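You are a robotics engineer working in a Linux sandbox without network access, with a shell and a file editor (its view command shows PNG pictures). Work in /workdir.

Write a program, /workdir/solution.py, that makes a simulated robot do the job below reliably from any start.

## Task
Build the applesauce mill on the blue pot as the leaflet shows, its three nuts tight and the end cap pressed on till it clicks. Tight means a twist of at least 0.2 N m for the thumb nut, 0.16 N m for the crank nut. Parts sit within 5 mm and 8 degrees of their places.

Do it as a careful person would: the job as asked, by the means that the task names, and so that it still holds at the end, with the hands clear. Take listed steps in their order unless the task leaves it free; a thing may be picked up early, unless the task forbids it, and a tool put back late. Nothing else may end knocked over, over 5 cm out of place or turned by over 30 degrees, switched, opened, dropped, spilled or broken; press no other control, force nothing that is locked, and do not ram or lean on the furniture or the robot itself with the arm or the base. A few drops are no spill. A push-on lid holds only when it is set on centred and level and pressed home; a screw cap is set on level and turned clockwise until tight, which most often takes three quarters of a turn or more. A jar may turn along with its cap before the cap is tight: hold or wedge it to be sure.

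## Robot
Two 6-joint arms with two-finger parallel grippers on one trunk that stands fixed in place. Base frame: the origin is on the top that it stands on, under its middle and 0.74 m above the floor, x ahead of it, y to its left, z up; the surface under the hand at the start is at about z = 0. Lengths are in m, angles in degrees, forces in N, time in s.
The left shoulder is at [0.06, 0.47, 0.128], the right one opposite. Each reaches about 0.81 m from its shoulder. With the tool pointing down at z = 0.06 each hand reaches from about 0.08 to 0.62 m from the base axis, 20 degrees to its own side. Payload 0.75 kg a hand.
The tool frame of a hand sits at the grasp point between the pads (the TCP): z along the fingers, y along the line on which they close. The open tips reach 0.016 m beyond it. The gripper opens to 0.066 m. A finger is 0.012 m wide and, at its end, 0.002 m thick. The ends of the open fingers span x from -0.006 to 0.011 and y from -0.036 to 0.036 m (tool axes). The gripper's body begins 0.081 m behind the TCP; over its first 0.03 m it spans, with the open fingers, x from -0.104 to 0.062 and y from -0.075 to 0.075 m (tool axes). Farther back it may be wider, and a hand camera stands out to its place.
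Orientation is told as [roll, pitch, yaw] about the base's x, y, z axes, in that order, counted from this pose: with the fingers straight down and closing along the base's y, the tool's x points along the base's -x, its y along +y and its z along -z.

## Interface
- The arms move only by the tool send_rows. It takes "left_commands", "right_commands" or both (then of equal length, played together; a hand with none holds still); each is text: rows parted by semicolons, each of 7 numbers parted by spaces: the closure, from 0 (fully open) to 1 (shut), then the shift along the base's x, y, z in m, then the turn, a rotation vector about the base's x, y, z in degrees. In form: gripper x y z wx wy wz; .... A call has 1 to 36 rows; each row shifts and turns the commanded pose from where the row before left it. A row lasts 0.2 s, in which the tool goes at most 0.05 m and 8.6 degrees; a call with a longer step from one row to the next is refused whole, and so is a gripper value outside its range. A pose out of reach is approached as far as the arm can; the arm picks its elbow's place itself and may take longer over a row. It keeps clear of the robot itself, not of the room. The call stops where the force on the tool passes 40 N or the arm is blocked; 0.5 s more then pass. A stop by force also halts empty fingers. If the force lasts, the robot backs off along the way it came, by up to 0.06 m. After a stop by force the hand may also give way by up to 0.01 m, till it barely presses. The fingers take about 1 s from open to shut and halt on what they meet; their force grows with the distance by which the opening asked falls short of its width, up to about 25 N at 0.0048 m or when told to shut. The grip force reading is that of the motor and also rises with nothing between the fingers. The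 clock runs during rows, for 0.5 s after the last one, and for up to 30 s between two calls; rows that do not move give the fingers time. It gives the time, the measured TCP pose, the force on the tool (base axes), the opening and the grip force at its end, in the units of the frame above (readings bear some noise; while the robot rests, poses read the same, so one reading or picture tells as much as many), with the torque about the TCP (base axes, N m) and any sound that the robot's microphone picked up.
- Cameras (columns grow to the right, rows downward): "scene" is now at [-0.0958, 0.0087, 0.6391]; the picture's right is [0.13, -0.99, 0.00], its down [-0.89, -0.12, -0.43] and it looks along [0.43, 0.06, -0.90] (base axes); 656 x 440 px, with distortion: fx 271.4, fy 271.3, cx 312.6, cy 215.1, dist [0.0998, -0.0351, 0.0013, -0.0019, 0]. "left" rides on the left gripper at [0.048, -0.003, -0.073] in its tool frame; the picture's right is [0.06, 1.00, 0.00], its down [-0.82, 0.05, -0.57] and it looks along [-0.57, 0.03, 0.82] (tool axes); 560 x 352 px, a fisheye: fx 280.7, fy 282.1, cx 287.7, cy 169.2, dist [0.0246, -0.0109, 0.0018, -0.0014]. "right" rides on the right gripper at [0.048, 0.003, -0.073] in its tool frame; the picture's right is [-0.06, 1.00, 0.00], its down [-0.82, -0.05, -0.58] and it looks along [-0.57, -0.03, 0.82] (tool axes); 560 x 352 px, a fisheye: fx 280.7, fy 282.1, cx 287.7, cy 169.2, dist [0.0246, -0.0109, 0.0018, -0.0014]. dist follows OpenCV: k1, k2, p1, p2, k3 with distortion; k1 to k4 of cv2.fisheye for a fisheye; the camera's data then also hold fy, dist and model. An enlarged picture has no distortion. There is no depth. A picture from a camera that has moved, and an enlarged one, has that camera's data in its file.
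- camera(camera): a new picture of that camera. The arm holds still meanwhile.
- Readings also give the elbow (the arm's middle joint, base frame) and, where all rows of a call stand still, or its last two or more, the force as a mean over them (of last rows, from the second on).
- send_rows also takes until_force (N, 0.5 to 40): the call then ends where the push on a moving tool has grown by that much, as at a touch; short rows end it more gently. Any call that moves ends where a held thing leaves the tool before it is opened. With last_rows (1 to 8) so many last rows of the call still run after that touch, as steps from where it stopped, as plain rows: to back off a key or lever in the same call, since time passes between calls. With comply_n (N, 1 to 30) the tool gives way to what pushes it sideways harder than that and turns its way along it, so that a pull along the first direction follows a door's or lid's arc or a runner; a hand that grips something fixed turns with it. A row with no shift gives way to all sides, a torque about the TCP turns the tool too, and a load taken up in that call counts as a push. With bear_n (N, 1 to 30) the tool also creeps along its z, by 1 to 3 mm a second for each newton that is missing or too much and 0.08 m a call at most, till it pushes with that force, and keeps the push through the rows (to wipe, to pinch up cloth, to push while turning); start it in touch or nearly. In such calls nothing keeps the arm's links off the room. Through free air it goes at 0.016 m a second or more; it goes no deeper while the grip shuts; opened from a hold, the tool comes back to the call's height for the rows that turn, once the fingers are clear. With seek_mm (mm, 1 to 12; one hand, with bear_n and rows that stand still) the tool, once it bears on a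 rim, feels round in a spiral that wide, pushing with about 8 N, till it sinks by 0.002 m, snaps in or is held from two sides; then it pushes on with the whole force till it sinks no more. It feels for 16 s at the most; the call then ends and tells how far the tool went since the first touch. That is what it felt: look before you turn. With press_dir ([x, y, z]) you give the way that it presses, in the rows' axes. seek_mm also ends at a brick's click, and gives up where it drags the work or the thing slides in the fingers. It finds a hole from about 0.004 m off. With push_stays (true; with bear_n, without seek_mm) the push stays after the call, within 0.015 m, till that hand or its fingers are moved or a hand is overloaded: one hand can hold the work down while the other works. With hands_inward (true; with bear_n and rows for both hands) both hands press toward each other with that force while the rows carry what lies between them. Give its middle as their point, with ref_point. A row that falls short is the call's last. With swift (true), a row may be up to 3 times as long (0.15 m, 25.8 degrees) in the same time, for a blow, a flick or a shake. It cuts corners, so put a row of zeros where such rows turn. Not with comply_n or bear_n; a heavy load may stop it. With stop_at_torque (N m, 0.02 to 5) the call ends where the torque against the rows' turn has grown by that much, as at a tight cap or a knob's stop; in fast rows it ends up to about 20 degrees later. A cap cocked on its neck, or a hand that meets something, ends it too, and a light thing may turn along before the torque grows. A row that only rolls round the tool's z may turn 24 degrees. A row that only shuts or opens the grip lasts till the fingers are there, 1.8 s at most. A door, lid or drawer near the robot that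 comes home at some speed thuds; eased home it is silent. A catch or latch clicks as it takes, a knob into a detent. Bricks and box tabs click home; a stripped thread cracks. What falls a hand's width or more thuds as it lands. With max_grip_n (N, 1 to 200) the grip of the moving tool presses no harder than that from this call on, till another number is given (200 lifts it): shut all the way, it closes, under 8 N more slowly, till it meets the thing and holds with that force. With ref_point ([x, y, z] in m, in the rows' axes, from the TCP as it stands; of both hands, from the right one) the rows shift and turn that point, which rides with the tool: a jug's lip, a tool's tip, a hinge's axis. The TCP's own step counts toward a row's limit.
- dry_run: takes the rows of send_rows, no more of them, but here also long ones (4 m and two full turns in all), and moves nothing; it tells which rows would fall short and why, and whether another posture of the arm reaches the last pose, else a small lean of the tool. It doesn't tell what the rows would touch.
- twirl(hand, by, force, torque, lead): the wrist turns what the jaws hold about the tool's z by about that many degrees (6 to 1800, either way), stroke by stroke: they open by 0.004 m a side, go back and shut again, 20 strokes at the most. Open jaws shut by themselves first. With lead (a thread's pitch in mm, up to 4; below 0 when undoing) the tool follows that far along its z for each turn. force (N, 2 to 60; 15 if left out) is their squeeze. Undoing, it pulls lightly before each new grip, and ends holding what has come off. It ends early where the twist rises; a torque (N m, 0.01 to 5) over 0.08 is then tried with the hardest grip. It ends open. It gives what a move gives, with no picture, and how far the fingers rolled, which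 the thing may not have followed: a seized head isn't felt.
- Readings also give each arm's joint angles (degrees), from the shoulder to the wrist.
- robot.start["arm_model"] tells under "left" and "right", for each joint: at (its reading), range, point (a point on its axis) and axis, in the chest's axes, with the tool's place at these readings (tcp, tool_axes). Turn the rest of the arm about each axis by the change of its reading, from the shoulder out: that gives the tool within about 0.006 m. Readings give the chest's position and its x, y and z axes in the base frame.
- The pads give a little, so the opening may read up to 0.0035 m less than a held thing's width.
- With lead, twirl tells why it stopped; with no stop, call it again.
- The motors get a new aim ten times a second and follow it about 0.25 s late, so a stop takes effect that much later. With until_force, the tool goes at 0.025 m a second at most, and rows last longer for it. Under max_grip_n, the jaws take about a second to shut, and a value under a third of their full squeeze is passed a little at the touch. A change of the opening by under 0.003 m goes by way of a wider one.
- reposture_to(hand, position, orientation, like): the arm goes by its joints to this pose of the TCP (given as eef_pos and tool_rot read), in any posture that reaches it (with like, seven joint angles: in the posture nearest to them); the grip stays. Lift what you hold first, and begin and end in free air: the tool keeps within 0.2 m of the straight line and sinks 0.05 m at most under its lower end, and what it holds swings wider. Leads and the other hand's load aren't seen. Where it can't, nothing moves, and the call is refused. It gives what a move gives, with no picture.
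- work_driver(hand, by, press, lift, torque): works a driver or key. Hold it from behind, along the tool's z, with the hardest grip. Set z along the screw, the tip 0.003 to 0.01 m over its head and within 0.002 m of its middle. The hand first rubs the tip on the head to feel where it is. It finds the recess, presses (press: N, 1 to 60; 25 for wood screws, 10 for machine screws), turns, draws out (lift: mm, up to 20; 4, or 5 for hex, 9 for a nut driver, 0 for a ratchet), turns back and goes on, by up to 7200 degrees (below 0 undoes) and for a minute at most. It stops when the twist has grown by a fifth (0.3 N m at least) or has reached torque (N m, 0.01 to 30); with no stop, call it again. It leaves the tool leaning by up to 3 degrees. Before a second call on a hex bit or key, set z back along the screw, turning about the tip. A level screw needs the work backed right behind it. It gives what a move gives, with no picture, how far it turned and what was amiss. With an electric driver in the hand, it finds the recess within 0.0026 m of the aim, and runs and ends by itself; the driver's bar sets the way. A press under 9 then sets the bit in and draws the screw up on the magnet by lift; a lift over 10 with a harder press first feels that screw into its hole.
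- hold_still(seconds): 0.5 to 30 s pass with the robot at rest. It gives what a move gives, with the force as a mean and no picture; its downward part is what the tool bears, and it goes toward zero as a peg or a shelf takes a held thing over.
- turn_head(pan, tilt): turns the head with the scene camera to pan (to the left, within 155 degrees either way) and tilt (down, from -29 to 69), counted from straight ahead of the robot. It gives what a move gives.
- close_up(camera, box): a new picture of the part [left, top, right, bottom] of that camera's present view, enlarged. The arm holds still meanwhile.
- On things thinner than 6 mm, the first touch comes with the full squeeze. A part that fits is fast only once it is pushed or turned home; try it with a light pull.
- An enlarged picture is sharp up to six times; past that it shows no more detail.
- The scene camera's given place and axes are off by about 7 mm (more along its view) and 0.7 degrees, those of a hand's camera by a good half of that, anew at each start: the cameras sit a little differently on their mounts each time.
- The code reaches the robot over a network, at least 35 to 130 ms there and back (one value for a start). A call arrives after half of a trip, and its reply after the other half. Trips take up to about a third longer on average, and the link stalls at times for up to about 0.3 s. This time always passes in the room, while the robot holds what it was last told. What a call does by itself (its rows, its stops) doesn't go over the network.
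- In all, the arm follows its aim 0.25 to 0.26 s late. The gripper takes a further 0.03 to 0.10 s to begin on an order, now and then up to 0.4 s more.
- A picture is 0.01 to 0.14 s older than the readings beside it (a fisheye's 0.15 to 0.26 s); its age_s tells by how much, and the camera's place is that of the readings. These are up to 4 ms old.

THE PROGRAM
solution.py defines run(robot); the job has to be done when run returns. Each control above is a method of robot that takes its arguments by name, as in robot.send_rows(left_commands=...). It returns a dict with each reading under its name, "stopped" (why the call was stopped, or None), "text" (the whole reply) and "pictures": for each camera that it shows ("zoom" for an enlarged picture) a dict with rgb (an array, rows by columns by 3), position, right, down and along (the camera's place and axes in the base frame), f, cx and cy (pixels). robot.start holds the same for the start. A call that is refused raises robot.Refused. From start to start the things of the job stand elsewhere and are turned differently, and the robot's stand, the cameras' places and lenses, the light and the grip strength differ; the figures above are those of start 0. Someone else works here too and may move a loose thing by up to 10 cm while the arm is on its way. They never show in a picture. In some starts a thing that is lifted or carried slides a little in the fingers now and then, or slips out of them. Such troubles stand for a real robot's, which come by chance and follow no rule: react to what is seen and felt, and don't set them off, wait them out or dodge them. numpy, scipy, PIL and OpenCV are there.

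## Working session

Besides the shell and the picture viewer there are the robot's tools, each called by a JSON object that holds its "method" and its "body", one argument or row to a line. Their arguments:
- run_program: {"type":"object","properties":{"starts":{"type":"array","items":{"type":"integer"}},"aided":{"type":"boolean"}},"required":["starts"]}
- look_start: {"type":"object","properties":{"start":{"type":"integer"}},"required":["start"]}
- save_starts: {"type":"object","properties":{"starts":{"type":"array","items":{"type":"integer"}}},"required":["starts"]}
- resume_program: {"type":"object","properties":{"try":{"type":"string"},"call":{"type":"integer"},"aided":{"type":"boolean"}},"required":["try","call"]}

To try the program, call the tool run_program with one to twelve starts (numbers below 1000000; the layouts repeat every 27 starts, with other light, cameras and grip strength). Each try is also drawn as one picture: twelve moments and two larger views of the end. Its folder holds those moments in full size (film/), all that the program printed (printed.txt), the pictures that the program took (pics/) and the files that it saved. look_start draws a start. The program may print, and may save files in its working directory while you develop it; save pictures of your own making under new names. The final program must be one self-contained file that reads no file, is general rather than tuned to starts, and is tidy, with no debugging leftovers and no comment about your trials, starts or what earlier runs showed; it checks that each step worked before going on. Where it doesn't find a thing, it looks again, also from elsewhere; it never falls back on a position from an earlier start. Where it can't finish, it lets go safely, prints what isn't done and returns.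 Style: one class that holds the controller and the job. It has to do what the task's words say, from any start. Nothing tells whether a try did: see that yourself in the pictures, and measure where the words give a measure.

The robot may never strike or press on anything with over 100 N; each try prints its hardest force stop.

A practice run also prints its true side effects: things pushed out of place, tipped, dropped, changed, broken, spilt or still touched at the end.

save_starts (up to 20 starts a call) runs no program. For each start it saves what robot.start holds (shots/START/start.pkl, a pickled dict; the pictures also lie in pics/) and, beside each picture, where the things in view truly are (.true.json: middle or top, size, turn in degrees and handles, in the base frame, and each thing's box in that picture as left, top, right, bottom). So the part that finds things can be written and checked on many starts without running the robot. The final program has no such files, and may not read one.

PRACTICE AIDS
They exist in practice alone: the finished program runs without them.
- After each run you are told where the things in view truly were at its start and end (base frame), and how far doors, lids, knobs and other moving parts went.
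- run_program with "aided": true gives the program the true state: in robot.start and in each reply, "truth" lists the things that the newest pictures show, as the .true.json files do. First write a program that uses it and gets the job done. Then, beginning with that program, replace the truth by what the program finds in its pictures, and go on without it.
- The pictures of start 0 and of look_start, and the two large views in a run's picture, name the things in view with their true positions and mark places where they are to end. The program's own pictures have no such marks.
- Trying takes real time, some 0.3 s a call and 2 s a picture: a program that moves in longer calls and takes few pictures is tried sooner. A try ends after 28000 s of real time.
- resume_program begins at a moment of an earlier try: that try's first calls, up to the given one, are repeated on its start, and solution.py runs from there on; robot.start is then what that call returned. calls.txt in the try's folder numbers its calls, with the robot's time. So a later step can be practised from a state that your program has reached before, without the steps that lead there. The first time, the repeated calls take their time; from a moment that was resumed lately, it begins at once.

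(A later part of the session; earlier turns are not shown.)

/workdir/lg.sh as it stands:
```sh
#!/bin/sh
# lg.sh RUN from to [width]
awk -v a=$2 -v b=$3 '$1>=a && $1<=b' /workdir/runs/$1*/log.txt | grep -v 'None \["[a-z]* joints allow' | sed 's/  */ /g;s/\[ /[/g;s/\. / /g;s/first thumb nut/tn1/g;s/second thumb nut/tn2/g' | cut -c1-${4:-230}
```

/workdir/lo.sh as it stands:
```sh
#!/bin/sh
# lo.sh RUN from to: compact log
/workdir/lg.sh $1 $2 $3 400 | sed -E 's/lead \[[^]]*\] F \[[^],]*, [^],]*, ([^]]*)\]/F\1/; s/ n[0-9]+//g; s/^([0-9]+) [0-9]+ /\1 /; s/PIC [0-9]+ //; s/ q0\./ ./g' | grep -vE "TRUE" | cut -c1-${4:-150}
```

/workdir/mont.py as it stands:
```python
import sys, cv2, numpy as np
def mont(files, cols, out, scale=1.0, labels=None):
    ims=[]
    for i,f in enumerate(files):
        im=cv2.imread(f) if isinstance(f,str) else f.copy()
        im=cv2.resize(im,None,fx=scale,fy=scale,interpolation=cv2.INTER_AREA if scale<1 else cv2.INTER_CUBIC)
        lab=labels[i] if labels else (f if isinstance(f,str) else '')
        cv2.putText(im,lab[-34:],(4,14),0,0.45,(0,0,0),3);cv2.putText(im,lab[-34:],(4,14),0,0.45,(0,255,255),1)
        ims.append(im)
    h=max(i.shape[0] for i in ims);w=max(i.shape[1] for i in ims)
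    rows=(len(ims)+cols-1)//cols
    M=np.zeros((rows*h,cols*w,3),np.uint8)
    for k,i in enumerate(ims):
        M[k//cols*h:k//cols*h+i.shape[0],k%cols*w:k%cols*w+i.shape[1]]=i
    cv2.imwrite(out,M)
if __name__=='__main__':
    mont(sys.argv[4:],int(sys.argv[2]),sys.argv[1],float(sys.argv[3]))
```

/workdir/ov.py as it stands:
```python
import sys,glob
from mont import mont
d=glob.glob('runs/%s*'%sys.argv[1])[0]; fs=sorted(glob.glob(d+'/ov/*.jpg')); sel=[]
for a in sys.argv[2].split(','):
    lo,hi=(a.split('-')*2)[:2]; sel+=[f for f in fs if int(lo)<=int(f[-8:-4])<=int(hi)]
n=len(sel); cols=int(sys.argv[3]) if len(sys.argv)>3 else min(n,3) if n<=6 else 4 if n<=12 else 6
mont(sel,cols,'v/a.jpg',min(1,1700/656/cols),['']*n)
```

```bash
cd /workdir && cat dev.py; ./lo.sh 041_start315 300 440 170 | head -90
```

```text
import sys,pickle,time,os; sys.path.insert(0,'/workdir')
from mill import *
np.set_printoptions(precision=2,suppress=True,linewidth=200)
NAMES={'enamel pot':'pot','pot collar':'collar','mill bowl':'bowl','sieve disc':'sieve','spindle':'spindle','spindle holder':'holder','sweep paddle':'paddle','spring':'spring','thrust washer':'washer','bridge bar':'bar','bearing bush':'bush','crank':'crank','wooden grip':'grip','thumb nut':'first thumb nut','crank nut':'crank nut','end cap':'cap'}
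def truth_poses(truth):
    out={}
    for t in truth:
        n=NAMES.get(t['name'])
        if not n: continue
        if n in out: n='second thumb nut'
        T=shift(*t['centre'][:2],t['foot_top_z'][0])@spin(t['yaw'])
        out[n]=T@shift(-.0301) if n=='crank' else T
    return out
def overlay(m,pic,founds,label=''):
    im=cv2.cvtColor(np.clip(pic['rgb']*min(3,235/np.percentile(pic['rgb'],99)),0,255).astype(np.uint8),cv2.COLOR_RGB2BGR)
    for i,(n,f) in enumerate(founds):
        if f is None: continue
        for p,s in zip(f['pixels'],f['support']):
            cv2.circle(im,(int(round(p[0]*8)),int(round(p[1]*8))),6,(0,255,0) if s>.4 else (255,0,255),-1,cv2.LINE_AA,3)
        t='%s q%.2f s%.1f'%(n,f['quality'],f['surprise'])
        cv2.putText(im,t,(4,34+16*i),0,.5,(0,0,0),3); cv2.putText(im,t,(4,34+16*i),0,.5,(0,255,255),1)
    cv2.putText(im,label,(4,16),0,.5,(0,0,0),3); cv2.putText(im,label,(4,16),0,.5,(255,255,255),1)
    return im

class Counted:
    def __init__(self,robot,owner,n=0): self._r=robot; self._o=owner; self.n=n; self.start=robot.start; self.Refused=robot.Refused; self.truth={}; self.seen={}; self.t=0; self.wall={}
    def __getattr__(self,k):
        f=getattr(self._r,k)
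        def g(**kw):
            t=time.time(); r=f(**kw); self.n+=1; self.wall[k]=self.wall.get(k,0)+time.time()-t
            if r.get('truth'): self.truth=r['truth']
            for t in self.truth:
                o=self.seen.get((t['name'],0,0,0)); n=NAMES.get(t['name'])
                if o and n and norm(np.subtract(o['centre'],t['centre']))>.006 and max(t['foot_top_z'][0],o['foot_top_z'][0])<.002 and self._o.parent.get(n) not in('left','right'): self._o.log('MOVED',n,o['centre'],t['centre'],t['tilt'])
                self.seen[t['name'],*np.round(t['centre'],2)*('thumb' in t['name'])]=t
            self.t=r.get('time_s',self.t)
            if k not in('camera','close_up','dry_run'):
                extra=[l for l in r['text'].split('\n') if l and not l.startswith(('left_','right_','time_s','chest','head pan','truth','left joints allow','right joints allow','stops so far'))]
                extra=[l for l in extra if not l.startswith(('Done','All '))or len(l)>40]
                if r['stopped'] or extra: self._o.log('   TEXT',k,r['stopped'],extra)
            return r
        return g
class Dev(MillBuilder):
    def __init__(self,robot,state=None):
        self.f=open('log.txt','w',buffering=1); self.pic=None; os.makedirs('ov',exist_ok=True); os.makedirs('st',exist_ok=True); self.t0=time.time(); self.watching=None; self.ctx={}
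        if state:
            st=pickle.load(open('/workdir/runs/'+state,'rb'))
            class R: start=pickle.load(open('/workdir/shots/0/start.pkl','rb'))
            super().__init__(R); self.robot=Counted(robot,self,st.pop('n')); self.__dict__.update(st)
        else: super().__init__(Counted(robot,self))
    def log(self,*a): print('%d %.0f'%(self.robot.n,self.robot.t),*a,file=self.f)
    def state(self,but=()): return dict({k:v for k,v in self.__dict__.items() if k not in ('f','pic','fs','robot','skins','body','finger','t0','random',*but)},n=self.robot.n)
    def save(self,tag,**ctx):
        self.ctx=ctx; pickle.dump(self.state(),open('st/%s.pkl'%tag.replace(' ','_'),'wb')); self.log('SAVE',tag,'wall %.0f'%(time.time()-self.t0))
    def flush(self):
        if self.pic is not None:
            cv2.imwrite('ov/%04d.jpg'%self.pic['n'],overlay(self,self.pic,self.fs,'%d %s'%(self.pic['n'],self.pic['camera'])))
            self.log(' PIC',self.pic['n'],self.pic['camera'][:5],'; '.join('%s q%.2f s%.1f n%d'%(n,f['quality'],f['surprise'],len(f['pixels'])) for n,f in self.fs if f))
        self.pic=None
    def take(self,camera,points=None):
        self.flush(); self.pic=super().take(camera,points); self.fs=[]
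        if self.pic:
            self.pic['n']=self.robot.n
            pickle.dump(dict(self.state(('lens','unknown')),pic={k:(cv2.imencode('.jpg',v,[1,97])[1] if k=='rgb' else v) for k,v in self.pic.items() if k!='smooth'}),open('st/p%04d.pkl'%self.robot.n,'wb'))
        return self.pic
    def fit(self,*a,**k):
        f=super().fit(*a,**k); self.tried=getattr(self,'tried',[])[-3:]+[f]; return f
    def learn(self,name,within,information,pull):
        self.used=next((f for f in getattr(self,'tried',[]) if f and f['information'] is information),None); super().learn(name,within,information,pull)
    def measure(self,pic,name,*a,**k):
        self.tried=[]; self.used=None; r=super().measure(pic,name,*a,**k); f=self.used or (self.tried or [None])[0]
        self.fs.append((name+('' if r else '!')+('*' if self.used and f is not self.tried[0] else ''),f)); self.tried=[]; self.used=None; return r
    def look(self,*a,**k):
        r=super().look(*a,**k); self.flush(); self.off(); return r
    def off(self,*a):
        if self.watching: self.log('    off',self.offset(self.watching),*a)
    def follow(self,hand,tools,*a,**k):
        pre=(self.aim[hand].copy(),self.posture(hand,self.read[hand]),[self.posture(hand,self.as_read(hand,t)) for t in tools],self.droop[hand].copy())
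        r=super().follow(hand,tools,*a,**k)
        pickle.dump((self.robot.n,hand,*pre,self.aim[hand].copy(),self.posture(hand,self.read[hand]),(a or [k.get('free',True)])[0],self.held(hand),r[hand+'_ft_force'],r[hand+'_ft_torque']),open('moves.pkl','ab'))
        if tools: self.log('  mv',hand[0],len(tools),'err',(step_between(tools[-1],self.where(hand))[:3]*1e3).round(1),'lead',self.lead(hand).round(1),'F',r[hand+'_ft_force'],'op',r[hand+'_opening'],*(['off',self.offset(self.watching).round(1)] if self.watching else []))
        return r
    def show_truth(self,names):
        for t in self.robot.truth:
            n=NAMES.get(t['name'])
            if n in names or (n and 'thumb' in n and 'second thumb nut' in names): self.log('TRUE',n,t['centre'],'yaw',t['yaw'],'tilt',t['tilt'],t['foot_top_z'],'| est',(self.where(n)[:3,3]*1e3).round(1),'yaw %.1f tilt %.1f'%(bearing(self.where(n)[:,0]),lean(self.where(n))))
    def pick(self,hand,name,grasp):
        self.log('PICK',name,hand,'tilt %.0f'%(180-lean(grasp))); super().pick(hand,name,grasp)
        self.log('HELD',name,step_between(inv(grasp),self.where(name,hand))*[1e3,1e3,1e3,1,1,1],self.opening[hand])
    def insert(self,hand,name,*a):
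        if self.watching!=name: self.save('held '+name,hand=hand,name=name)
        self.watching=name; return super().insert(hand,name,*a)
    def roll(self,hand,angle,pace):
        t=super().roll(hand,angle,pace); self.log('  roll %.0f to %.0f T %.2f'%(angle,self.aim[hand][5],t),'lead',self.lead(hand).round(1),self.opening[hand],self.rel()); return t
    def rel(self):
        n=getattr(self,'nut',None)
        if not n: return ''
        Y={t['name']:t for t in self.robot.truth}; c=[t for t in self.robot.truth if t['name']==n.replace('first ','').replace('second ','')]
        b=Y.get('spindle' if n=='crank nut' else 'mill bowl')
        if not (c and b): return ''
        t=min(c,key=lambda t:norm(self.where(n)[:2,3]-t['centre'][:2])); a=t['yaw']-b['yaw']; a0=self.nut0.setdefault(n,a)
        return 'rel %d base %d'%((a0-a)%360,b['yaw'])+(' play %d tilt %d'%(wrapped(Y['crank']['yaw']-b['yaw'],90),Y['crank']['tilt']) if n=='crank nut' else '')
    def tighten(self,name):
        self.save('tighten '+name); self.nut=name; self.nut0=getattr(self,'nut0',{}); super().tighten(name); self.log('DONE tight',name); self.show_truth(self.mill())
    def revolve(self,name,heading,tol):
        self.save('revolve '+name); self.log('REVOLVE',name,round(self.heading(name)),round(heading)); super().revolve(name,heading,tol)
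    def line_up(self,*a):
        self.log('LINE',a[1],round(a[2],1)); return super().line_up(*a)
    def add_part(self,name):
        self.save('before '+name); super().add_part(name)
    def inspect(self,name,*a,**k):
        try: super().inspect(name,*a,**k)
        finally: self.watching=None
        self.show_truth(self.mill())
    def review(self):
        b={n:self.where(n) for n in self.things()}; t=time.time(); super().review(); self.flush()
        self.log('REVIEW','%.0fs'%(time.time()-t),[(n,((self.where(n)-T)[:2,3]*1e3).round()) for n,T in b.items() if norm((self.where(n)-T)[:2,3])>.004])
    def stir(self,*a):
        r=super().stir(*a); self.log('STIR',r); return r
    def survey(self):
        super().survey(); self.check_survey()
    def report(self,problem):
        import traceback; self.flush(); self.watching=None; self.log('MISHAP',repr(problem)); self.save('mishap %d'%self.robot.n); traceback.print_exc(file=self.f)
        self.mishaps=getattr(self,'mishaps',0)+1
        if self.mishaps>9: raise SystemExit
    def secure_cap(self):
        self.save('press'); super().secure_cap(); self.log('DONE click'); self.show_truth(self.mill())
    def refind(self,picture,name,frame,*a,**k):
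        b=self.local[frame]; t=time.time(); super().refind(picture,name,frame,*a,**k)
        if time.time()-t>.7 or b is not self.local[frame]: self.log('REFIND',name,(untwist(inv(b)@self.local[frame])*[1e3,1e3,1e3,57,57,57])[[0,1,5]].round(),'%.1fs'%(time.time()-t))
    def claim(self,camera,name,guess):
        self.tried=[]; r=super().claim(camera,name,guess); f=max(filter(None,self.tried[-2 if name=='crank' else -1:]),key=lambda f:f['quality'],default=None)
        self.log('CLAIM',name,guess[:2,3],r,f and 'q%.2f c%.2f'%(f['quality'],self.miscolour(self.pic,name,f['pose'])))
        self.fs.append((name+('' if r else '!'),f)); self.flush(); return r
    def check_survey(self):
        TP=truth_poses(list(self.robot.seen.values())); bad=[]
        for n,T in TP.items():
            if n not in self.local: bad.append(n+' MISSING'); continue
            e=min(norm((self.where(n)-X)[:2,3]) for k,X in TP.items() if k[-9:]==n[-9:]); p=self.PARTS[n].period if n in self.PARTS else 180*(n=='pot')
            a=abs(wrapped(bearing(T[:,0])-bearing(self.where(n)[:,0]),p)) if p else 0
            if e>.02 or a>8: bad.append('%s %.0fmm %.0fdeg'%(n,e*1e3,a))
        self.log('SURVEY',bad,[self.where(n)[:2,3] if n in self.local else None for n in self.SOUGHT[:2]],'wall %.0f'%(time.time()-self.t0))
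        r=self.relief()[0]; im=np.dstack([np.clip(r*800+80,0,255)*(r>=0)]*3); im[...,2]+=self.unknown*3000; cv2.imwrite('map.png',im.clip(0,255).astype(np.uint8)[300:70:-1,430:70:-1])
    def aided_start(self):
        import json
        for h in self.HANDS: self.learn_mount(h)
        for h in self.HANDS: self.park(h)
        self.note(self.robot.turn_head(pan=4,tilt=57)); p=self.take('scene camera')
        self.add_frame('scene camera',None,self.given_pose(p),spread((6,6,10),.7))
        TP=truth_poses(self.robot.truth); TP['holder']=TP['spindle']@shift(z=-.005)
        from t_plan import LF
        S=int(os.getcwd().split('start')[-1].split('_')[0])
        for n,T in TP.items(): self.add_frame(n,None,T,spread((4,4,.2),(.3,.3,3 if n not in self.PARTS or self.PARTS[n].period else .1)))
        self.add_frame('leaflet',None,shift(*LF[S%27]),spread((15,15,1),(.5,1,1)))
        for n in ('pot','collar','bowl','bar','leaflet'): self.look('scene camera',n,.03,self.near(n,.15))

def load(run,tag,cls=MillBuilder,_base={}):
    import glob
    st=pickle.load(open(glob.glob('/workdir/runs/%s*/st/%s.pkl'%(run,tag if isinstance(tag,str) else 'p%04d'%tag))[0],'rb'))
    if not _base:
        class R: start=pickle.load(open('/workdir/shots/0/start.pkl','rb'))
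        _base.update(MillBuilder(R).__dict__)
    m=cls.__new__(cls); m.__dict__.update(_base); m.__dict__.update(st)
    if 'pic' in st:
        m.pic['rgb']=cv2.imdecode(m.pic['rgb'],1); m.pic['smooth']=cv2.GaussianBlur(m.pic['rgb'].astype(np.float32),(0,0),.8)
    return m
300 mv r 2 err [0.3 0.2 0.2] F3.9 op 0.0319
301 mv r 1 err [-1.2 0.6 -1.2] F4.5 op 0.0319
302 mv r 1 err [0.8 0.3 -1.4] F0.8 op 0.0319
304 mv r 4 err [-0.5 -0.1 -3.9] F-6.2 op 0.0168
305 right spring .62 s1.3
305 HELD spring [0.68 0.17 -1.95 0.65 -1.85 -0.16] 0.0168
306 mv r 20 err [-2.8 -0.4 2.6] F3.9 op 0.0168
307 right spring .48 s0.3
308 mv r 5 err [-0.6 -1.7 -4 ] F3.6 op 0.0168
309 mv r 2 err [-0.6 -0.7 2.1] F11.9 op 0.017
312 mv r 5 err [0.5 -1.4 -5.6] F-6.4 op 0.0319
312 PICK spring left tilt 0
313 mv r 30 err [-1.3 -1.7 2.3] F5.8 op 0.0319
315 mv l 29 err [-1.1 1.8 1.1] F3.7 op 0.0655
316 left spring .71 s0.8
317 mv l 4 err [-0.4 0.9 -2.2] F3.3 op 0.0317
318 left spring .51 s1.0
319 mv l 2 err [0.1 -0.3 -3.1] F2.9 op 0.0317
321 mv l 4 err [-0.1 0.8 -5.6] F-6.0 op 0.0158
322 left spring .58 s2.4
322 HELD spring [-1.48 0.42 -1.89 -1.34 -4.22 0.09] 0.0158
322 SAVE held spring wall 980
323 mv l 14 err [-0.3 0.7 0.1] F-7.8 op 0.0158 off [-11.2 -2.6 101.2 -0.1 0.3 -0 ]
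324 left bowl .78 s0.8; paddle .80 s1.5; spindle .63 s1.3; spring* .68 s1.6
324 off [-13.23 -5.29 98.4 -4.69 0.98 -1.29]
325 mv l 2 err [0.9 0.3 0.8] F-6.5 op 0.0158 off [-10.9 -3.8 87.9 -0 0.2 -0.1]
326 scene bowl .78 s3.4; paddle .69 s2.1; spindle .74 s2.2; spring* .85 s1.3
326 off [-9.08 -0.82 89.64 6.84 -2.88 0.54]
327 left bowl .82 s1.2; paddle .77 s0.6; spindle .76 s1.5; spring .68 s1.2
327 off [-9.13 -0.97 89.97 5.69 -4.18 -0.28]
327 STRESS spring 116
327 LINE spring 71
328 mv l 2 err [0.7 0.5 0.8] F5.3 op 0.0158 off [0.7 -0.3 81.8 0.4 0.1 0.1]
329 mv l 1 err [1.1 -0 -0.2] F5.6 op 0.0158 off [0.4 -1.1 77.8 -0.1 0.2 0.1]
330 mv l 1 err [0.6 -0.3 1.8] F2.8 op 0.0158 off [-0.1 -0.8 77.8 -0.1 0.2 0 ]
331 mv l 1 err [-0.1 0.3 -0.7] F4.0 op 0.0158 off [0.2 0.3 73.8 0.1 0.1 -0.1]
332 mv l 2 err [-0.6 0.5 2.5] F9.0 op 0.0158 off [0.3 0.5 71.3 -0.7 -0.3 -0.1]
333 mv l 2 err [0.2 -1.2 6.5] F17.9 op 0.0158 off [-1.1 -1.3 70.7 -1.2 0.2 0 ]
334 left bowl .86 s1.1; paddle .83 s2.2; spindle .83 s2.2; spring .62 s0.7
334 off [-1.98 3.81 71.59 -1.59 0.97 0.45]
335 mv l 2 err [0.7 -1 0.3] F-6.2 op 0.0158 off [-2.3 2.7 79.9 -1.6 1 0.4]
335 LINE spring 71.6
336 mv l 1 err [0.2 0 0.4] F-6.3 op 0.0158 off [0.2 -0.2 82 -0.2 -0.3 -0.1]
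337 mv l 1 err [0.2 -0 -1 ] F4.6 op 0.0158 off [0.2 -0.2 77.5 0 -0.2 -0.1]
338 mv l 1 err [-0.5 0.1 -1.9] F4.5 op 0.0158 off [-0.1 0.6 74.7 0.3 -0.2 -0.1]
339 mv l 2 err [-0.4 -0.8 -2.9] F5.0 op 0.0158 off [-1 0.1 66.8 0.3 0.2 -0 ]
340 mv l 2 err [0.6 0.8 -1 ] F4.9 op 0.0158 off [1 -0.1 58.8 0.1 -0.2 -0 ]
341 mv l 2 err [-0.7 0.8 -1.1] F4.0 op 0.0158 off [0.3 1.1 48.7 0.1 -0 -0 ]
342 mv l 2 err [-1.8 0.1 -0.2] F4.0 op 0.0158 off [-0.9 1.7 39.5 0.1 0.3 0.1]
343 mv l 2 err [0 0.3 0.4] F4.6 op 0.0158 off [0.3 0.2 30.8 0.1 -0 0.1]
344 mv l 2 err [-0.2 0.3 -0.3] F5.3 op 0.0158 off [0.1 0.4 21.5 0.1 -0 0.2]
345 mv l 2 err [0.2 0.1 0.4] F4.4 op 0.0158 off [0.2 -0.1 12.9 0.1 -0 0.1]
346 mv l 2 err [-1 0.9 -0.1] F3.5 op 0.0158 off [0.3 1.3 3.8 0.1 -0.1 0.1]
347 mv l 2 err [0.2 0.3 3.1] F14.2 op 0.0158 off [0.4 -0 0 -0.1 0.2 0.2]
348 left bowl .63 s0.7; paddle .74 s2.3; spindle .63 s0.7; spring! .40 s1.6
349 REFIND spring [-3 -5 2.] 2.3s
349 left spring* .66 s2.1
349 off [-2.26 -9.75 4.23 -29.98 11.68 4.34]
350 mv l 19 err [0.1 -0.3 -2.7] F-4.9 op 0.0158 off [-2.1 -9.2 76.4 -30 11.8 4.4]
350 LINE spring 71
351 mv l 6 err [29.1 -29.8 -22.9] F-8.2 op 0.0158 off [-12.9 -45.3 58.5 -13.3 4.3 -0.1]
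352 mv l 6 err [28.5 -31.4 -21.5] F2.2 op 0.0158 off [-14.3 -45.4 56.9 -13 3.7 -0.5]
353 mv l 6 err [23 -26.7 -24.9] F5.9 op 0.0158 off [-12.8 -37.5 51.3 -10.6 3.3 -0.2]
354 mv l 6 err [24.2 -24.5 -24.1] F1.8 op 0.0158 off [-10.3 -37.4 50.6 -10.4 3.2 -0.3]
355 mv l 6 err [24 -24.7 -21.6] F3.3 op 0.0158 off [-10.7 -37.3 52.1 -10.5 3.4 -0.3]
356 mv l 6 err [23.7 -24.6 -20.6] F1.7 op 0.0158 off [-10.7 -37 52.6 -10.6 3.2 0 ]
357 mv l 5 err [22.2 -23.8 -19.4] F5.1 op 0.0158 off [-10.7 -35.2 53.8 -10.4 3 -0.1]
358 mv l 8 err [8.8 -9.9 -8.6] F4.4 op 0.0158 off [-4.7 -14.4 40.2 -4.6 1.5 -0.3]
359 mv l 4 err [2.1 -3.9 -2.5] F3.6 op 0.0158 off [-2.6 -4.3 30.7 -1.4 0.7 0 ]
360 mv l 3 err [-1.2 1.5 1.6] F3.2 op 0.0158 off [0.7 1.9 23.2 0.2 -0.2 -0 ]
361 mv l 2 err [-1 1.4 1.4] F6.7 op 0.0158 off [0.7 1.6 15.6 0.2 -0 -0.1]
362 mv l 2 err [-0.3 0.4 7.8] F15.7 op 0.0158 off [0.2 0.5 14.4 -0.3 0.1 -0.1]
363 left bowl! .39 s0.8; paddle! .34 s2.9; spindle .47 s1.7; spring* .74 s1.1
363 off [-2.3 2.17 11.31 -2.17 1.77 5.51]
364 mv l 2 err [-0.9 0.6 -1.5] F-4.4 op 0.0158 off [-2.3 3.5 17.9 -1.7 1.7 5.6]
364 LINE spring 11.3
365 mv l 2 err [3.6 -4.6 -3.1] F-6.1 op 0.0158 off [-1.9 -6.6 18.1 -2.3 0.4 -0.4]
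366 mv l 1 err [2.9 -3.2 -3.6] F5.5 op 0.0158 off [-1.2 -4.9 14.6 -1.7 0.6 -0.2]
367 mv l 1 err [3.5 -3.4 -3.5] F4.8 op 0.0158 off [-0.9 -5.6 12.7 -1.8 0.6 -0.2]
368 mv l 1 err [2.2 -3.1 -5 ] F1.0 op 0.0158 off [-1.4 -4.1 9.8 -1.2 0.2 -0.3]
369 mv l 1 err [2.2 -1.6 -3.2] F-3.8 op 0.0158 off [-0.1 -3 10.6 -0.7 0.1 -0.1]
370 mv l 1 err [2.4 -1.2 -4.5] F0.7 op 0.0158 off [0.4 -2.9 8.8 -0.5 0 -0.1]
371 mv l 1 err [2.3 -2.3 -2.9] F-1.4 op 0.0158 off [-0.7 -3.6 10.4 -0.8 0.3 -0.1]
372 mv l 2 err [1 -0.9 3.8] F8.3 op 0.0158 off [-0.3 -1.8 9.1 -1 0.2 0 ]
373 mv l 2 err [1.5 -0.5 1.8] F14.3 op 0.0158 off [0.6 -2 3.8 -1.1 -0.2 0.1]
374 mv l 2 err [1.7 -0.5 4 ] F11.2 op 0.0158 off [0.6 -2.1 0.9 -1.2 -0.1 0.1]
375 mv l 1 err [1.7 -0.5 3.8] F11.7 op 0.0158 off [0.6 -2.1 0.7 -1.2 -0.1 0.1]
376 left bowl! .23 s2.6; paddle .45 s2.6; spindle! .24 s2.4; spring* .67 s1.8
376 off [2.35 -2.74 3.25 1.45 -4.27 2.38]
379 mv l 5 err [13.6 -12.8 -12.2] F-7.0 op 0.0319 off [2.4 -2.8 4.2 1.3 -4.3 2.4]
```

```bash
cd /workdir
python3 ov.py 041_start315 334,348,349,363,376,380 3
```

```text
(no output)
```

View /workdir/v/a.jpg

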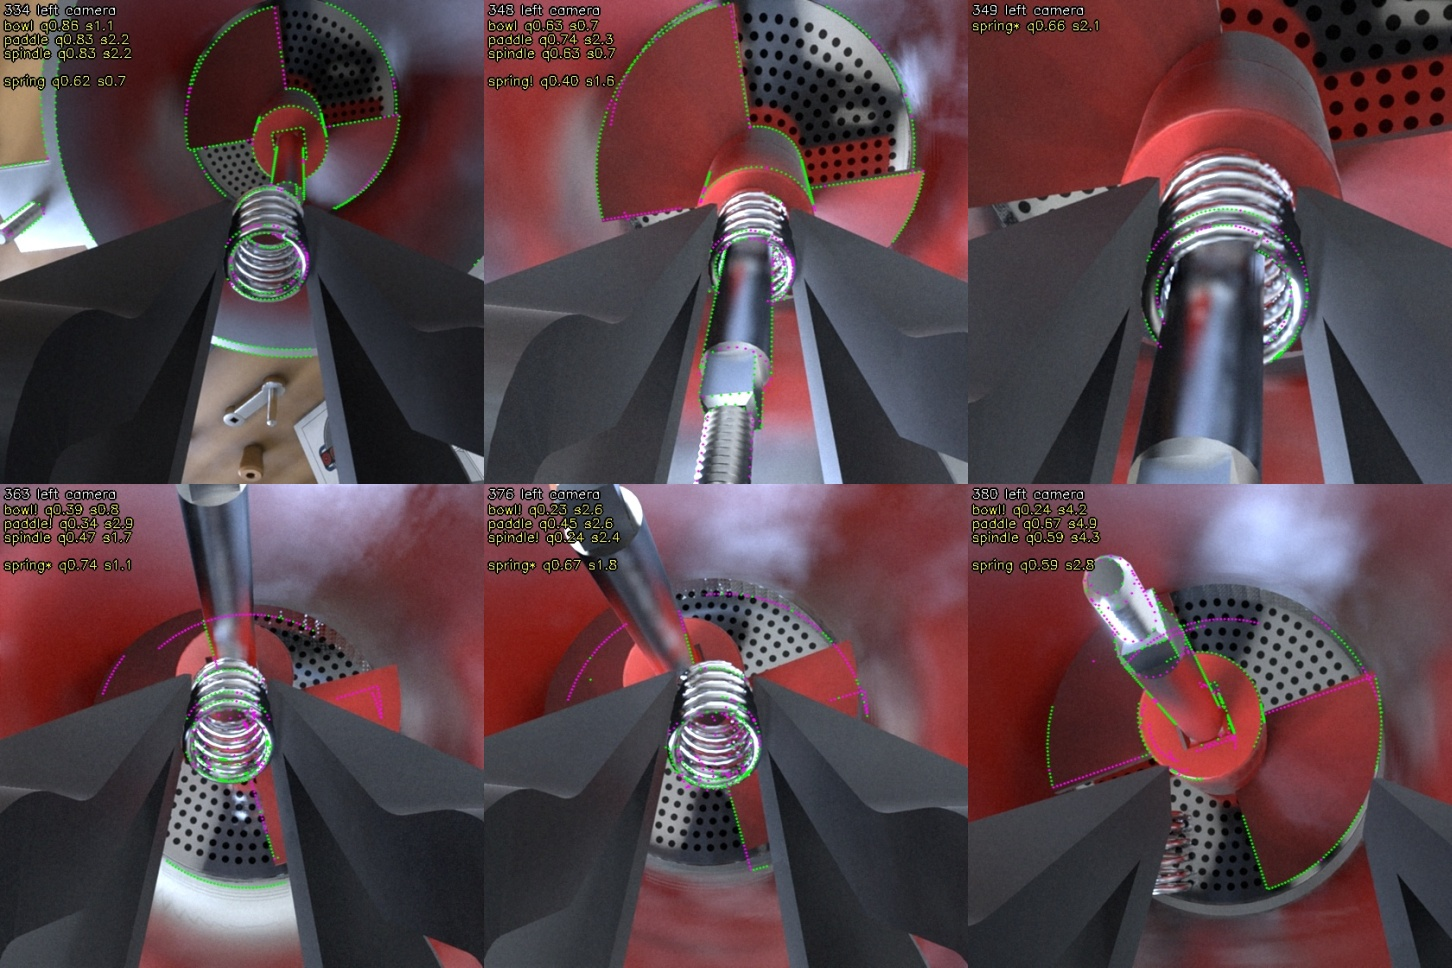

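```bash
cd /workdir && cat qs.py | head -30; grep -h "PIC" runs/03[4-9]*/log.txt runs/04*/log.txt | grep -E "PIC [0-9]+ (left|right)" | grep -oE "spring[!*]* q[0-9.]+" | sed 's/.* q//' | python3 -c "
import sys,numpy as np
q=np.array([float(l) for l in sys.stdin]); print(len(q),np.percentile(q,[0,.5,1,2,5,10,25,50,75]))"; grep -H "REFIND spring" runs/0[34]*/log.txt | cut -c1-100;  grep -H "spring!" runs/03[4-9]*/log.txt runs/04*/log.txt | grep -v scene | cut -c1-200
```

```text
import sys,glob,re,numpy as np,collections
Q=collections.defaultdict(list)
for d in sorted(glob.glob('/workdir/runs/%s*'%sys.argv[1])):
    for l in open(d+'/log.txt'):
        m=re.match(r'\d+ \d+  PIC (\d+) (\w+) +(.+)',l)
        if not m: continue
        p=m[3].split('; ')[-1]; k=re.match(r'(.+?)([!*]*) q([\d.]+) s([\d.]+) n(\d+)',p)
        if k: Q[k[1].replace('first ','').replace('second ',''),m[2]=='scene'].append((float(k[3]),d[-3:]+':'+m[1]))
for k,v in sorted(Q.items()):
    v.sort(); q=np.array([a for a,_ in v]); print(k,len(v),np.percentile(q,[2,10,50]).round(2),' '.join('%.2f@%s'%a for a in v[:4] if a[0]<.52))
545 [0.     0.     0.0144 0.3568 0.46   0.5    0.56   0.65   0.74  ]
runs/041_start315/log.txt:349 518 REFIND spring [-3. -5.  2.] 2.3s
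runs/038_start284/log.txt:496 648  PIC 496 left  spring! q0.00 s0.0 n481
runs/039_start286/log.txt:242 365  PIC 242 left  spring! q0.42 s0.5 n509
runs/039_start300/log.txt:268 390  PIC 268 left  spring! q0.04 s0.5 n470
runs/039_start300/log.txt:269 390  PIC 269 left  spring! q0.04 s0.3 n135
runs/040_start303/log.txt:274 382  PIC 274 left  spring! q0.02 s0.3 n519
runs/040_start303/log.txt:275 382  PIC 275 left  spring! q0.04 s0.6 n136
runs/040_start305/log.txt:308 462  PIC 308 left  spring! q0.00 s0.0 n474
runs/040_start305/log.txt:309 462  PIC 309 left  spring! q0.00 s0.0 n129
runs/041_start311/log.txt:274 411  PIC 274 right spring! q0.01 s0.1 n489
runs/041_start311/log.txt:275 411  PIC 275 right spring! q0.02 s0.2 n127
runs/041_start312/log.txt:349 476  PIC 349 left  spring! q0.00 s0.0 n507
runs/041_start312/log.txt:350 476  PIC 350 left  spring! q0.01 s0.1 n134
runs/041_start315/log.txt:348 518  PIC 348 left  bowl q0.63 s0.7 n94; paddle q0.74 s2.3 n272; spindle q0.63 s0.7 n146; spring! q0.40 s1.6 n83
```

```bash
cd /workdir && ./lo.sh 041_start312 1165 1290 150 | head -150
```

```text
1165 mv r 28 err [0 0.3 -2.1] F3.3 op 0.0322
1167 mv l 30 err [-0.3 0.9 2.8] F4.8 op 0.0659
1168 left cap .85 s1.0
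1169 mv l 4 err [-0.7 -0.9 -1.5] F5.1 op 0.0319
1170 left cap .85 s0.7
1171 mv l 2 err [-0.2 0.6 -0.8] F5.2 op 0.0319
1172 mv l 1 err [0.1 0.5 -1.7] F1.7 op 0.0319
1173 mv l 1 err [0.3 -0.1 -1 ] F-2.3 op 0.0319
1175 mv l 4 err [0.2 0.5 -5.9] F-6.4 op 0.0166
1176 left cap .88 s1.1
1176 HELD cap [-0.28 0.09 -0.95 0.17 -0.43 -0.11] 0.0166
1176 SAVE held cap wall 3251
1177 mv l 10 err [1.9 0.3 0.1] F-5.9 op 0.0166 off [-4.2 -10.9 38.9 0.1 0.1 0.1]
1178 left bar .83 s1.7; bowl .85 s4.2; paddle .65 s2.9; crank .65 s2.2; grip .77 s3.2; tn2 .95 s5.0; cap .66 s1.1
1178 off [-0.35 -11.61 38.58 -0.02 1.34 -0.74]
1179 mv l 2 err [1.6 1.7 2.6] F7.6 op 0.0166 off [12.8 -5.3 26.6 -0.2 -0.3 0.3]
1180 scene bar .80 s3.4; bowl .85 s2.3; paddle .62 s2.7; crank* .83 s0.7; grip .86 s2.1; bush .76 s2.2; crank nut .65 s0.5; tn1 .67 s2.2; tn2! .98 s6.
1180 off [14.47 -4.68 25.6 -0.58 -0.38 1.03]
1181 left bar .85 s2.0; bowl .86 s3.6; paddle .61 s1.0; crank .74 s2.8; grip .81 s1.6; tn2 .82 s0.9; cap .81 s0.6
1181 off [12.68 -4.38 27.75 -0.8 -0.41 0.72]
1181 STRESS cap 355
1181 LINE cap 9
1182 mv l 2 err [0 0.7 1.2] F6.7 op 0.0166 off [0.4 0.5 20.2 -0.1 -0.1 0.1]
1183 mv l 1 err [-0.6 0.2 0.8] F5.8 op 0.0166 off [-0.4 0.5 16.8 0 -0.1 0.1]
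1184 mv l 1 err [0.2 0 -1 ] F5.3 op 0.0166 off [0.2 -0.1 13 -0.1 -0 0.2]
1185 mv l 2 err [0.3 0.1 0.9] F10.1 op 0.0166 off [0.4 -0.1 8.8 -0.1 -0.1 -0.2]
1186 mv l 2 err [-0.6 -0.3 5.2] F14.0 op 0.0166 off [-0.4 -0.3 7 -0.6 0.1 -0.2]
1187 mv l 2 err [-0.3 -1.1 6.3] F16.8 op 0.0168 off [-0.3 -1.4 4.3 -1.2 -0.1 -0 ]
1188 mv l 2 err [0 -0.5 7.2] F18.6 op 0.0168 off [0.4 -1 4.1 -1.2 -0.3 0.1]
1189 mv l 1 err [0.9 -0.2 4 ] F15.8 op 0.0169 off [5.6 -2.2 5 -1.8 -0.6 0.1]
1190 mv l 1 err [1.2 -0.6 5.6] F15.7 op 0.0169 off [5.9 -2.9 4.6 -2.1 -0.7 0.1]
1191 mv l 1 err [1.2 -1.3 5.4] F14.9 op 0.0168 off [5.5 -3.5 2.4 -2.3 -0.5 0.1]
1192 mv l 1 err [1.5 -0.7 6.2] F13.1 op 0.0168 off [6.2 -3.1 1.2 -2.2 -0.8 0.1]
1193 mv l 1 err [1.3 -0.8 4.3] F12.2 op 0.0167 off [5.8 -3.1 -2.7 -2.2 -0.7 0.1]
1194 REFIND crank [0 0 -0.] 1.1s
1194 left bar .86 s2.0; bowl .88 s4.8; paddle .57 s2.4; crank .43 s3.4; grip! .14 s1.8; crank nut .50 s0.9; tn2 .79 s3.2; cap! .22 s1.4
1195 REFIND cap [-1 4 0.] 2.0s
1195 left cap .76 s2.5
1195 off [8.62 3.93 2.6 40.4 14.63 -0.9 ]
1196 mv l 4 err [-0.4 -0.2 0.1] F-5.8 op 0.0167 off [9.9 3.2 17 40.3 14.7 -1.1]
1196 LINE cap 9
1197 mv l 8 err [-1.9 0.4 -0 ] F4.6 op 0.0167 off [-1.5 1.2 19.2 -0.1 -0.2 -0.1]
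1198 mv l 1 err [-1.8 1.4 0.8] F5.0 op 0.0167 off [-1 2 17 -0.1 0.1 0.1]
1199 mv l 1 err [-0.1 1 0.3] F1.3 op 0.0167 off [0.3 1 14.3 0.1 0.2 0 ]
1200 mv l 1 err [0 0.6 -1.3] F4.7 op 0.0167 off [0.1 0.6 11.2 0 -0.1 -0.3]
1201 mv l 2 err [-0.4 -0.3 1.2] F7.6 op 0.0167 off [-0.2 -0.2 7.5 -0.3 -0.6 -0.3]
1202 mv l 2 err [0.3 -0.2 3.7] F9.7 op 0.0167 off [0.8 -0.7 4.1 -0.8 -0.6 -0.3]
1203 mv l 2 err [0.4 -1 6.4] F13.2 op 0.0167 off [0.8 -1.7 3.4 -1.2 -0.6 -0.3]
1204 mv l 1 err [1.6 0.2 2.9] F10.2 op 0.0167 off [2.8 -2.5 3.1 -1.8 -1.4 -0.5]
1205 mv l 1 err [-0.3 -1.1 4.2] F5.7 op 0.0168 off [0.7 -2.9 2.7 -1.9 -1.3 -0.7]
1206 mv l 1 err [-0.5 -1 6 ] F11.6 op 0.0167 off [0.9 -2.9 2.5 -2 -1.3 -0.8]
1207 mv l 1 err [-0 -1.8 7.7] F12.8 op 0.0167 off [1.2 -4.1 2.2 -2.8 -1.3 -0.7]
1208 mv l 1 err [0 -2 9.] F15.1 op 0.0167 off [1.3 -4.3 1.5 -2.9 -1.3 -0.7]
1209 mv l 1 err [0.1 -2.1 10.6] F16.0 op 0.0167 off [1.4 -4.7 1.1 -3.1 -1.4 -0.8]
1210 mv l 1 err [0.2 -1.9 12.3] F15.0 op 0.0167 off [1.9 -4.7 0.8 -3.3 -1.4 -0.6]
1211 REFIND crank [0 0 -0.] 1.5s
1211 left bar .84 s1.1; bowl .91 s2.0; paddle .67 s3.1; crank! .27 s3.7; grip .63 s2.9; crank nut .68 s2.3; tn1 .74 s0.9; tn2 .78 s1.7; cap* .81 s0.8
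1211 off [-4.72 -17.81 -0.91 2.04 -2.93 10.18]
1212 mv l 5 err [1.6 0.5 -4.6] F-7.5 op 0.0167 off [-1.7 -18.2 12.2 2.1 -3.3 10.1]
1212 LINE cap 9
1213 mv l 3 err [1.9 1.6 -3.7] F1.1 op 0.0167 off [2 1.5 15.1 0.7 -0.1 0.4]
1214 mv l 1 err [-0.3 0.4 -0.1] F3.9 op 0.0167 off [-0.2 0.4 16 -0.1 -0.2 -0.1]
1215 mv l 1 err [0.9 1 1.5] F5.1 op 0.0167 off [1.3 0.6 15.5 -0.3 -0.3 0.2]
1216 mv l 1 err [-1.4 -1.1 0.7] F4.4 op 0.0167 off [-1.6 -0.8 13.3 -0.2 0.1 -0.2]
1217 mv l 1 err [0.1 -0.3 -0.1] F5.7 op 0.0167 off [0.1 -0.3 11.4 0.1 -0.3 -0.1]
1218 mv l 2 err [0.7 1.4 -0.2] F5.0 op 0.0167 off [1.1 1.1 6.2 -0.1 -0.2 0.3]
1219 mv l 2 err [-1.3 -0.6 4.1] F8.4 op 0.0167 off [-1 -0.5 3.4 -0.7 -0.3 0.2]
1220 mv l 2 err [-1.3 -0.4 5.2] F10.8 op 0.0167 off [-0.8 -0.6 2.4 -1.1 0 0.5]
1221 mv l 1 err [0.3 -0.7 3.2] F10.4 op 0.0167 off [-0.4 -2.2 2.6 -1.8 0.1 0.9]
1222 mv l 1 err [0.4 -0.9 5.2] F11.9 op 0.0167 off [-0.1 -2.6 2.6 -2 0 1 ]
1223 mv l 1 err [0.2 -1.2 7 ] F13.9 op 0.0167 off [-0.2 -2.9 2.5 -2.3 -0 1 ]
1224 mv l 1 err [0.1 -1.1 8.8] F13.8 op 0.0167 off [-0.1 -2.9 2.3 -2.3 0 1.2]
1225 mv l 1 err [0.1 -1.2 10.5] F15.9 op 0.0167 off [0.1 -3.2 2 -2.6 -0.2 1.3]
1226 mv l 1 err [0.4 -1.6 12.2] F16.5 op 0.0167 off [0.4 -3.7 1.6 -2.9 -0.3 1.3]
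1227 mv l 1 err [0.3 -1.5 13.5] F18.8 op 0.0167 off [0.5 -3.8 0.9 -3.2 -0.5 1.5]
1228 REFIND crank [0 0 -0.] 1.4s
1228 left bar .64 s1.4; bowl .86 s1.9; paddle .69 s2.3; crank .49 s2.8; grip .64 s3.0; bush .69 s2.7; crank nut .78 s1.8; tn1 .70 s1.7; tn2 .65 s1.6; 
1228 off [0.56 -0.36 2.79 -1.7 -0.57 0.82]
1229 mv l 4 err [1.2 0.7 -2.5] F-8.4 op 0.0167 off [2.9 -0.6 14.3 -1.6 -0.5 0.9]
1230 mv l 4 err [-0.1 0.6 -1.2] F-5.7 op 0.0167 off [-0.1 0.7 37.9 0 0.2 0.1]
1231 left bar .68 s1.0; bowl .74 s3.1; paddle .77 s3.4; crank! .37 s4.6; grip .69 s4.9; crank nut .62 s1.3; tn1! .25 s1.0; tn2 .85 s1.8; cap .64 s0.6
1231 off [-11.74 -10.17 37.4 0.82 -1.9 13.15]
1232 mv l 3 err [0 0.2 0.8] F-4.9 op 0.0167 off [0.1 0.2 25.8 0.1 -0.1 0.2]
1233 scene bar .85 s2.8; bowl .85 s1.7; paddle .73 s3.0; crank .57 s3.1; grip .84 s0.3; bush .90 s2.7; crank nut .60 s5.4; tn1 .76 s1.5; tn2 .73 s0.7;
1233 off [9.42 10.02 24.75 -0.12 1.23 -9.3 ]
1234 REFIND crank [0 -0 -0.] 1.4s
1234 left bar .85 s2.2; bowl .76 s1.8; crank* .64 s1.5; grip .68 s2.1; bush .71 s2.0; crank nut .61 s2.3; tn1 .66 s2.5; tn2 .49 s1.9; cap .79 s0.9
1234 off [11.9 9.99 22.65 -0.22 -0.47 -11.29]
1234 LINE cap 9
1235 mv l 3 err [-0.5 -2 -1.1] F3.3 op 0.0167 off [-1 -1.7 17.9 0.2 -0 -0.4]
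1236 mv l 1 err [-1.1 -0.2 0.7] F3.3 op 0.0167 off [-1.1 0 16.7 0 -0 -0.1]
1237 mv l 1 err [-0.8 0.5 0.3] F5.2 op 0.0167 off [-0.7 0.5 14.4 -0.3 0.1 0.3]
1238 mv l 1 err [0.1 1 2.3] F-2.5 op 0.0167 off [0.5 0.8 14.9 -0.4 -0 0.3]
1239 mv l 1 err [0.9 0.1 -0.2] F1.4 op 0.0167 off [0.9 -0.1 11.3 0.1 -0.1 -0.3]
1240 mv l 1 err [0.1 -1.1 -0.1] F3.6 op 0.0167 off [-0.1 -1.1 10.8 0.2 -0.1 -0 ]
1241 mv l 1 err [-0.4 -0.6 -1.5] F2.1 op 0.0167 off [-0.7 -0.4 9.5 0.1 0.3 0.1]
1242 mv l 2 err [0.1 1.2 1.2] F5.3 op 0.0167 off [0.4 1 5.7 -0.2 -0.1 0.1]
1243 mv l 2 err [-0.3 0 3.6] F9.1 op 0.0167 off [0 -0.1 2.3 -0.5 -0.2 0.2]
1244 mv l 2 err [-0.2 -0.4 4.7] F9.7 op 0.0167 off [0 -0.7 1.8 -0.9 -0.2 0.2]
1245 mv l 1 err [0.7 -0.1 3.1] F10.7 op 0.0167 off [1.2 -0.8 1.9 -1.5 -0.1 0.6]
1246 mv l 1 err [-0 -1.1 5.4] F10.2 op 0.0167 off [0.4 -1.7 2.2 -1.7 -0.5 0.1]
1247 mv l 1 err [-0.3 -1.2 6.6] F13.1 op 0.0167 off [0.2 -1.8 1.5 -1.9 -0.4 0.2]
1248 mv l 1 err [-0.4 -1.6 8.7] F13.2 op 0.0167 off [0.2 -2.3 1.6 -2 -0.4 0.2]
1249 mv l 1 err [0.1 -1.4 10.2] F15.1 op 0.0167 off [0.8 -2.4 1 -2.3 -0.6 0.3]
1250 mv l 1 err [0.5 -1.5 12.2] F17.2 op 0.0167 off [1.3 -2.6 1.1 -2.5 -0.7 0.5]
1251 mv l 1 err [0.4 -1.7 14.1] F18.0 op 0.0167 off [1.4 -2.9 1 -2.6 -0.9 0.7]
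1252 left bar .70 s0.9; bowl .91 s1.5; paddle .70 s0.8; crank .60 s2.4; grip! .37 s2.4; bush .57 s1.9; crank nut .76 s3.4; tn1 .62 s0.9; tn2 .65 s2.4;
1252 off [-1.54 -1.62 3.33 2.05 -2.12 -0.71]
1253 mv l 4 err [0.3 1.2 -2.8] F-7.3 op 0.0167 off [-0.6 -1.8 14.3 2.2 -2.1 -0.8]
1253 LINE cap 9
1254 mv l 1 err [1.5 -0.2 -1 ] F1.8 op 0.0167 off [1.3 -0.3 17.9 0.2 0.1 0.3]
1255 mv l 1 err [-0.7 0.8 -0.6] F2.9 op 0.0167 off [-0.5 0.9 15.6 -0 -0 -0.1]
1256 mv l 1 err [-0.8 -0.2 2.4] F4.6 op 0.0167 off [-0.7 -0.4 16.4 -0.5 -0.3 -0.2]
1257 mv l 1 err [-0.4 0.3 -1.1] F4.5 op 0.0167 off [-0.3 0.6 11.5 0.2 -0 0.1]
1258 mv l 1 err [0.2 -0.3 -0.7] F4.3 op 0.0167 off [0 -0.3 10.7 -0.1 0.2 -0.1]
1259 mv l 2 err [0.6 0.2 -0.6] F7.7 op 0.0167 off [0.7 0 5.2 -0.3 0 0.3]
1260 mv l 2 err [-0.1 -0.4 6 ] F11.5 op 0.0167 off [0.1 -1.3 4.2 -1 -0.4 0.2]
1261 mv l 1 err [-0.4 -0.3 3.1] F11.2 op 0.0167 off [-1.1 -2.1 4.3 -1.5 -0.3 0.2]
1262 mv l 1 err [-0.4 -0.3 5.4] F12.9 op 0.0167 off [-1 -2.4 4.6 -1.6 -0.4 0.2]
1263 mv l 1 err [-0.7 -0.4 7 ] F14.4 op 0.0167 off [-1.2 -2.7 4.2 -1.8 -0.5 0.3]
1264 mv l 1 err [-0.8 -0.4 8.7] F16.1 op 0.0167 off [-1.3 -2.9 3.9 -2 -0.6 0.3]
1265 mv l 1 err [-0.8 -0.4 10.7] F16.8 op 0.0167 off [-1.2 -3.2 3.9 -2.3 -0.8 0.4]
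1266 mv l 1 err [-0.4 -0.6 12.4] F18.6 op 0.0167 off [-0.7 -3.8 3.6 -2.8 -0.9 0.5]
1267 mv l 1 err [-0.6 -0.3 14.2] F18.2 op 0.0167 off [-0.6 -3.7 3.5 -2.7 -1.4 0.2]
1268 REFIND crank [0 -0 0.] 1.5s
1268 left bar .73 s1.1; bowl .92 s1.1; crank .53 s1.6; grip! .37 s1.6; bush .58 s1.7; crank nut .73 s2.6; tn1 .61 s1.3; tn2 .63 s2.8; cap .71 s0.4
1268 off [-0.74 -0.93 3.43 -3.48 -0.97 -0.39]
1269 mv l 4 err [0.5 1.3 -4.6] F-6.5 op 0.0167 off [0.3 -0.6 12.3 -2.9 -0.6 -0.3]
1269 LINE cap 9
1270 mv l 1 err [-0.4 1.2 -2.3] F-6.9 op 0.0167 off [-0.2 1.5 16.8 0 0.2 0.1]
1271 mv l 1 err [0.3 -0.2 2.6] F1.5 op 0.0167 off [0.4 -0.7 18.6 -0.4 -0.1 0.1]
1272 mv l 1 err [0.2 -1.1 1.2] F5.3 op 0.0167 off [0 -1.2 15.1 0.2 -0.3 -0.2]
1273 mv l 1 err [0.1 -0.7 -0.6] F5.3 op 0.0167 off [-0.2 -0.7 11.8 -0 0.3 0.1]
1274 mv l 1 err [-0.1 0.6 -1.7] F3.6 op 0.0167 off [-0.1 0.8 9.8 0 0.4 -0 ]
1275 mv l 1 err [-1.2 -0.9 -1.3] F-1.9 op 0.0167 off [-1.5 -0.4 9.7 0.1 0.1 -0.1]
1276 mv l 1 err [0.4 0.6 -1.3] F-4.5 op 0.0167 off [0.5 0.7 9.7 0.2 0.2 0.1]
1277 mv l 2 err [-0.3 -0.6 0.9] F7.7 op 0.0167 off [-0.4 -0.5 5.6 -0.1 -0 0.2]
1278 mv l 2 err [-0.6 -0.7 6.4] F12.2 op 0.0167 off [-0.4 -1.3 5 -0.6 -0.3 -0 ]
1279 left bar .71 s0.9; bowl .92 s0.5; paddle .76 s1.5; crank .55 s1.5; grip .65 s4.9; bush .64 s1.5; crank nut .71 s2.2; tn1 .64 s0.8; tn2 .60 s1.7; 
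1279 off [-0.99 -0.86 3.8 -1.52 -1.27 1.13]
1280 mv l 4 err [1.6 1.8 -5.8] F-7.0 op 0.0167 off [1.2 -0.1 11.2 -1.1 -1.3 1.4]
1281 mv l 4 err [0.1 0.6 -2.6] F-5.2 op 0.0167 off [0.1 0.9 36.4 0.3 -0 -0.1]
1282 REFIND crank [-0 0 -0.] 1.2s
1282 left bar .62 s1.0; bowl .72 s3.5; paddle .79 s1.5; crank .46 s2.0; grip .64 s6.0; crank nut .57 s1.6; tn1! .30 s0.8; tn2 .84 s1.7; cap .57 s1.0
1282 off [2.34 0.69 37.9 0.84 1.93 -0.65]
1283 mv l 2 err [0.5 -1.3 1.4] F3.8 op 0.0167 off [0.2 -1.5 26.3 0 0.2 -0 ]
1284 REFIND crank [0 0 -0.] 1.6s
1284 scene bar .84 s2.8; bowl .88 s1.9; paddle .71 s3.0; crank* .65 s1.5; grip .86 s2.3; bush .90 s2.2; crank nut .60 s4.2; tn1 .70 s2.3; tn2 .69 s0.8
1284 off [1.66 -0.01 20.45 -1.78 -0.31 1.3 ]
1285 left bar .66 s2.2; bowl .88 s2.7; crank* .65 s1.5; grip .63 s2.1; bush .79 s2.2; crank nut .67 s3.3; tn1 .60 s1.7; tn2 .86 s3.6; cap .73 s1.0
```

```bash
cd /workdir && python3 ov.py 041_start312 1181,1194,1195,1211,1228,1231,1233,1252,1284 3
```

```text
(no output)
```

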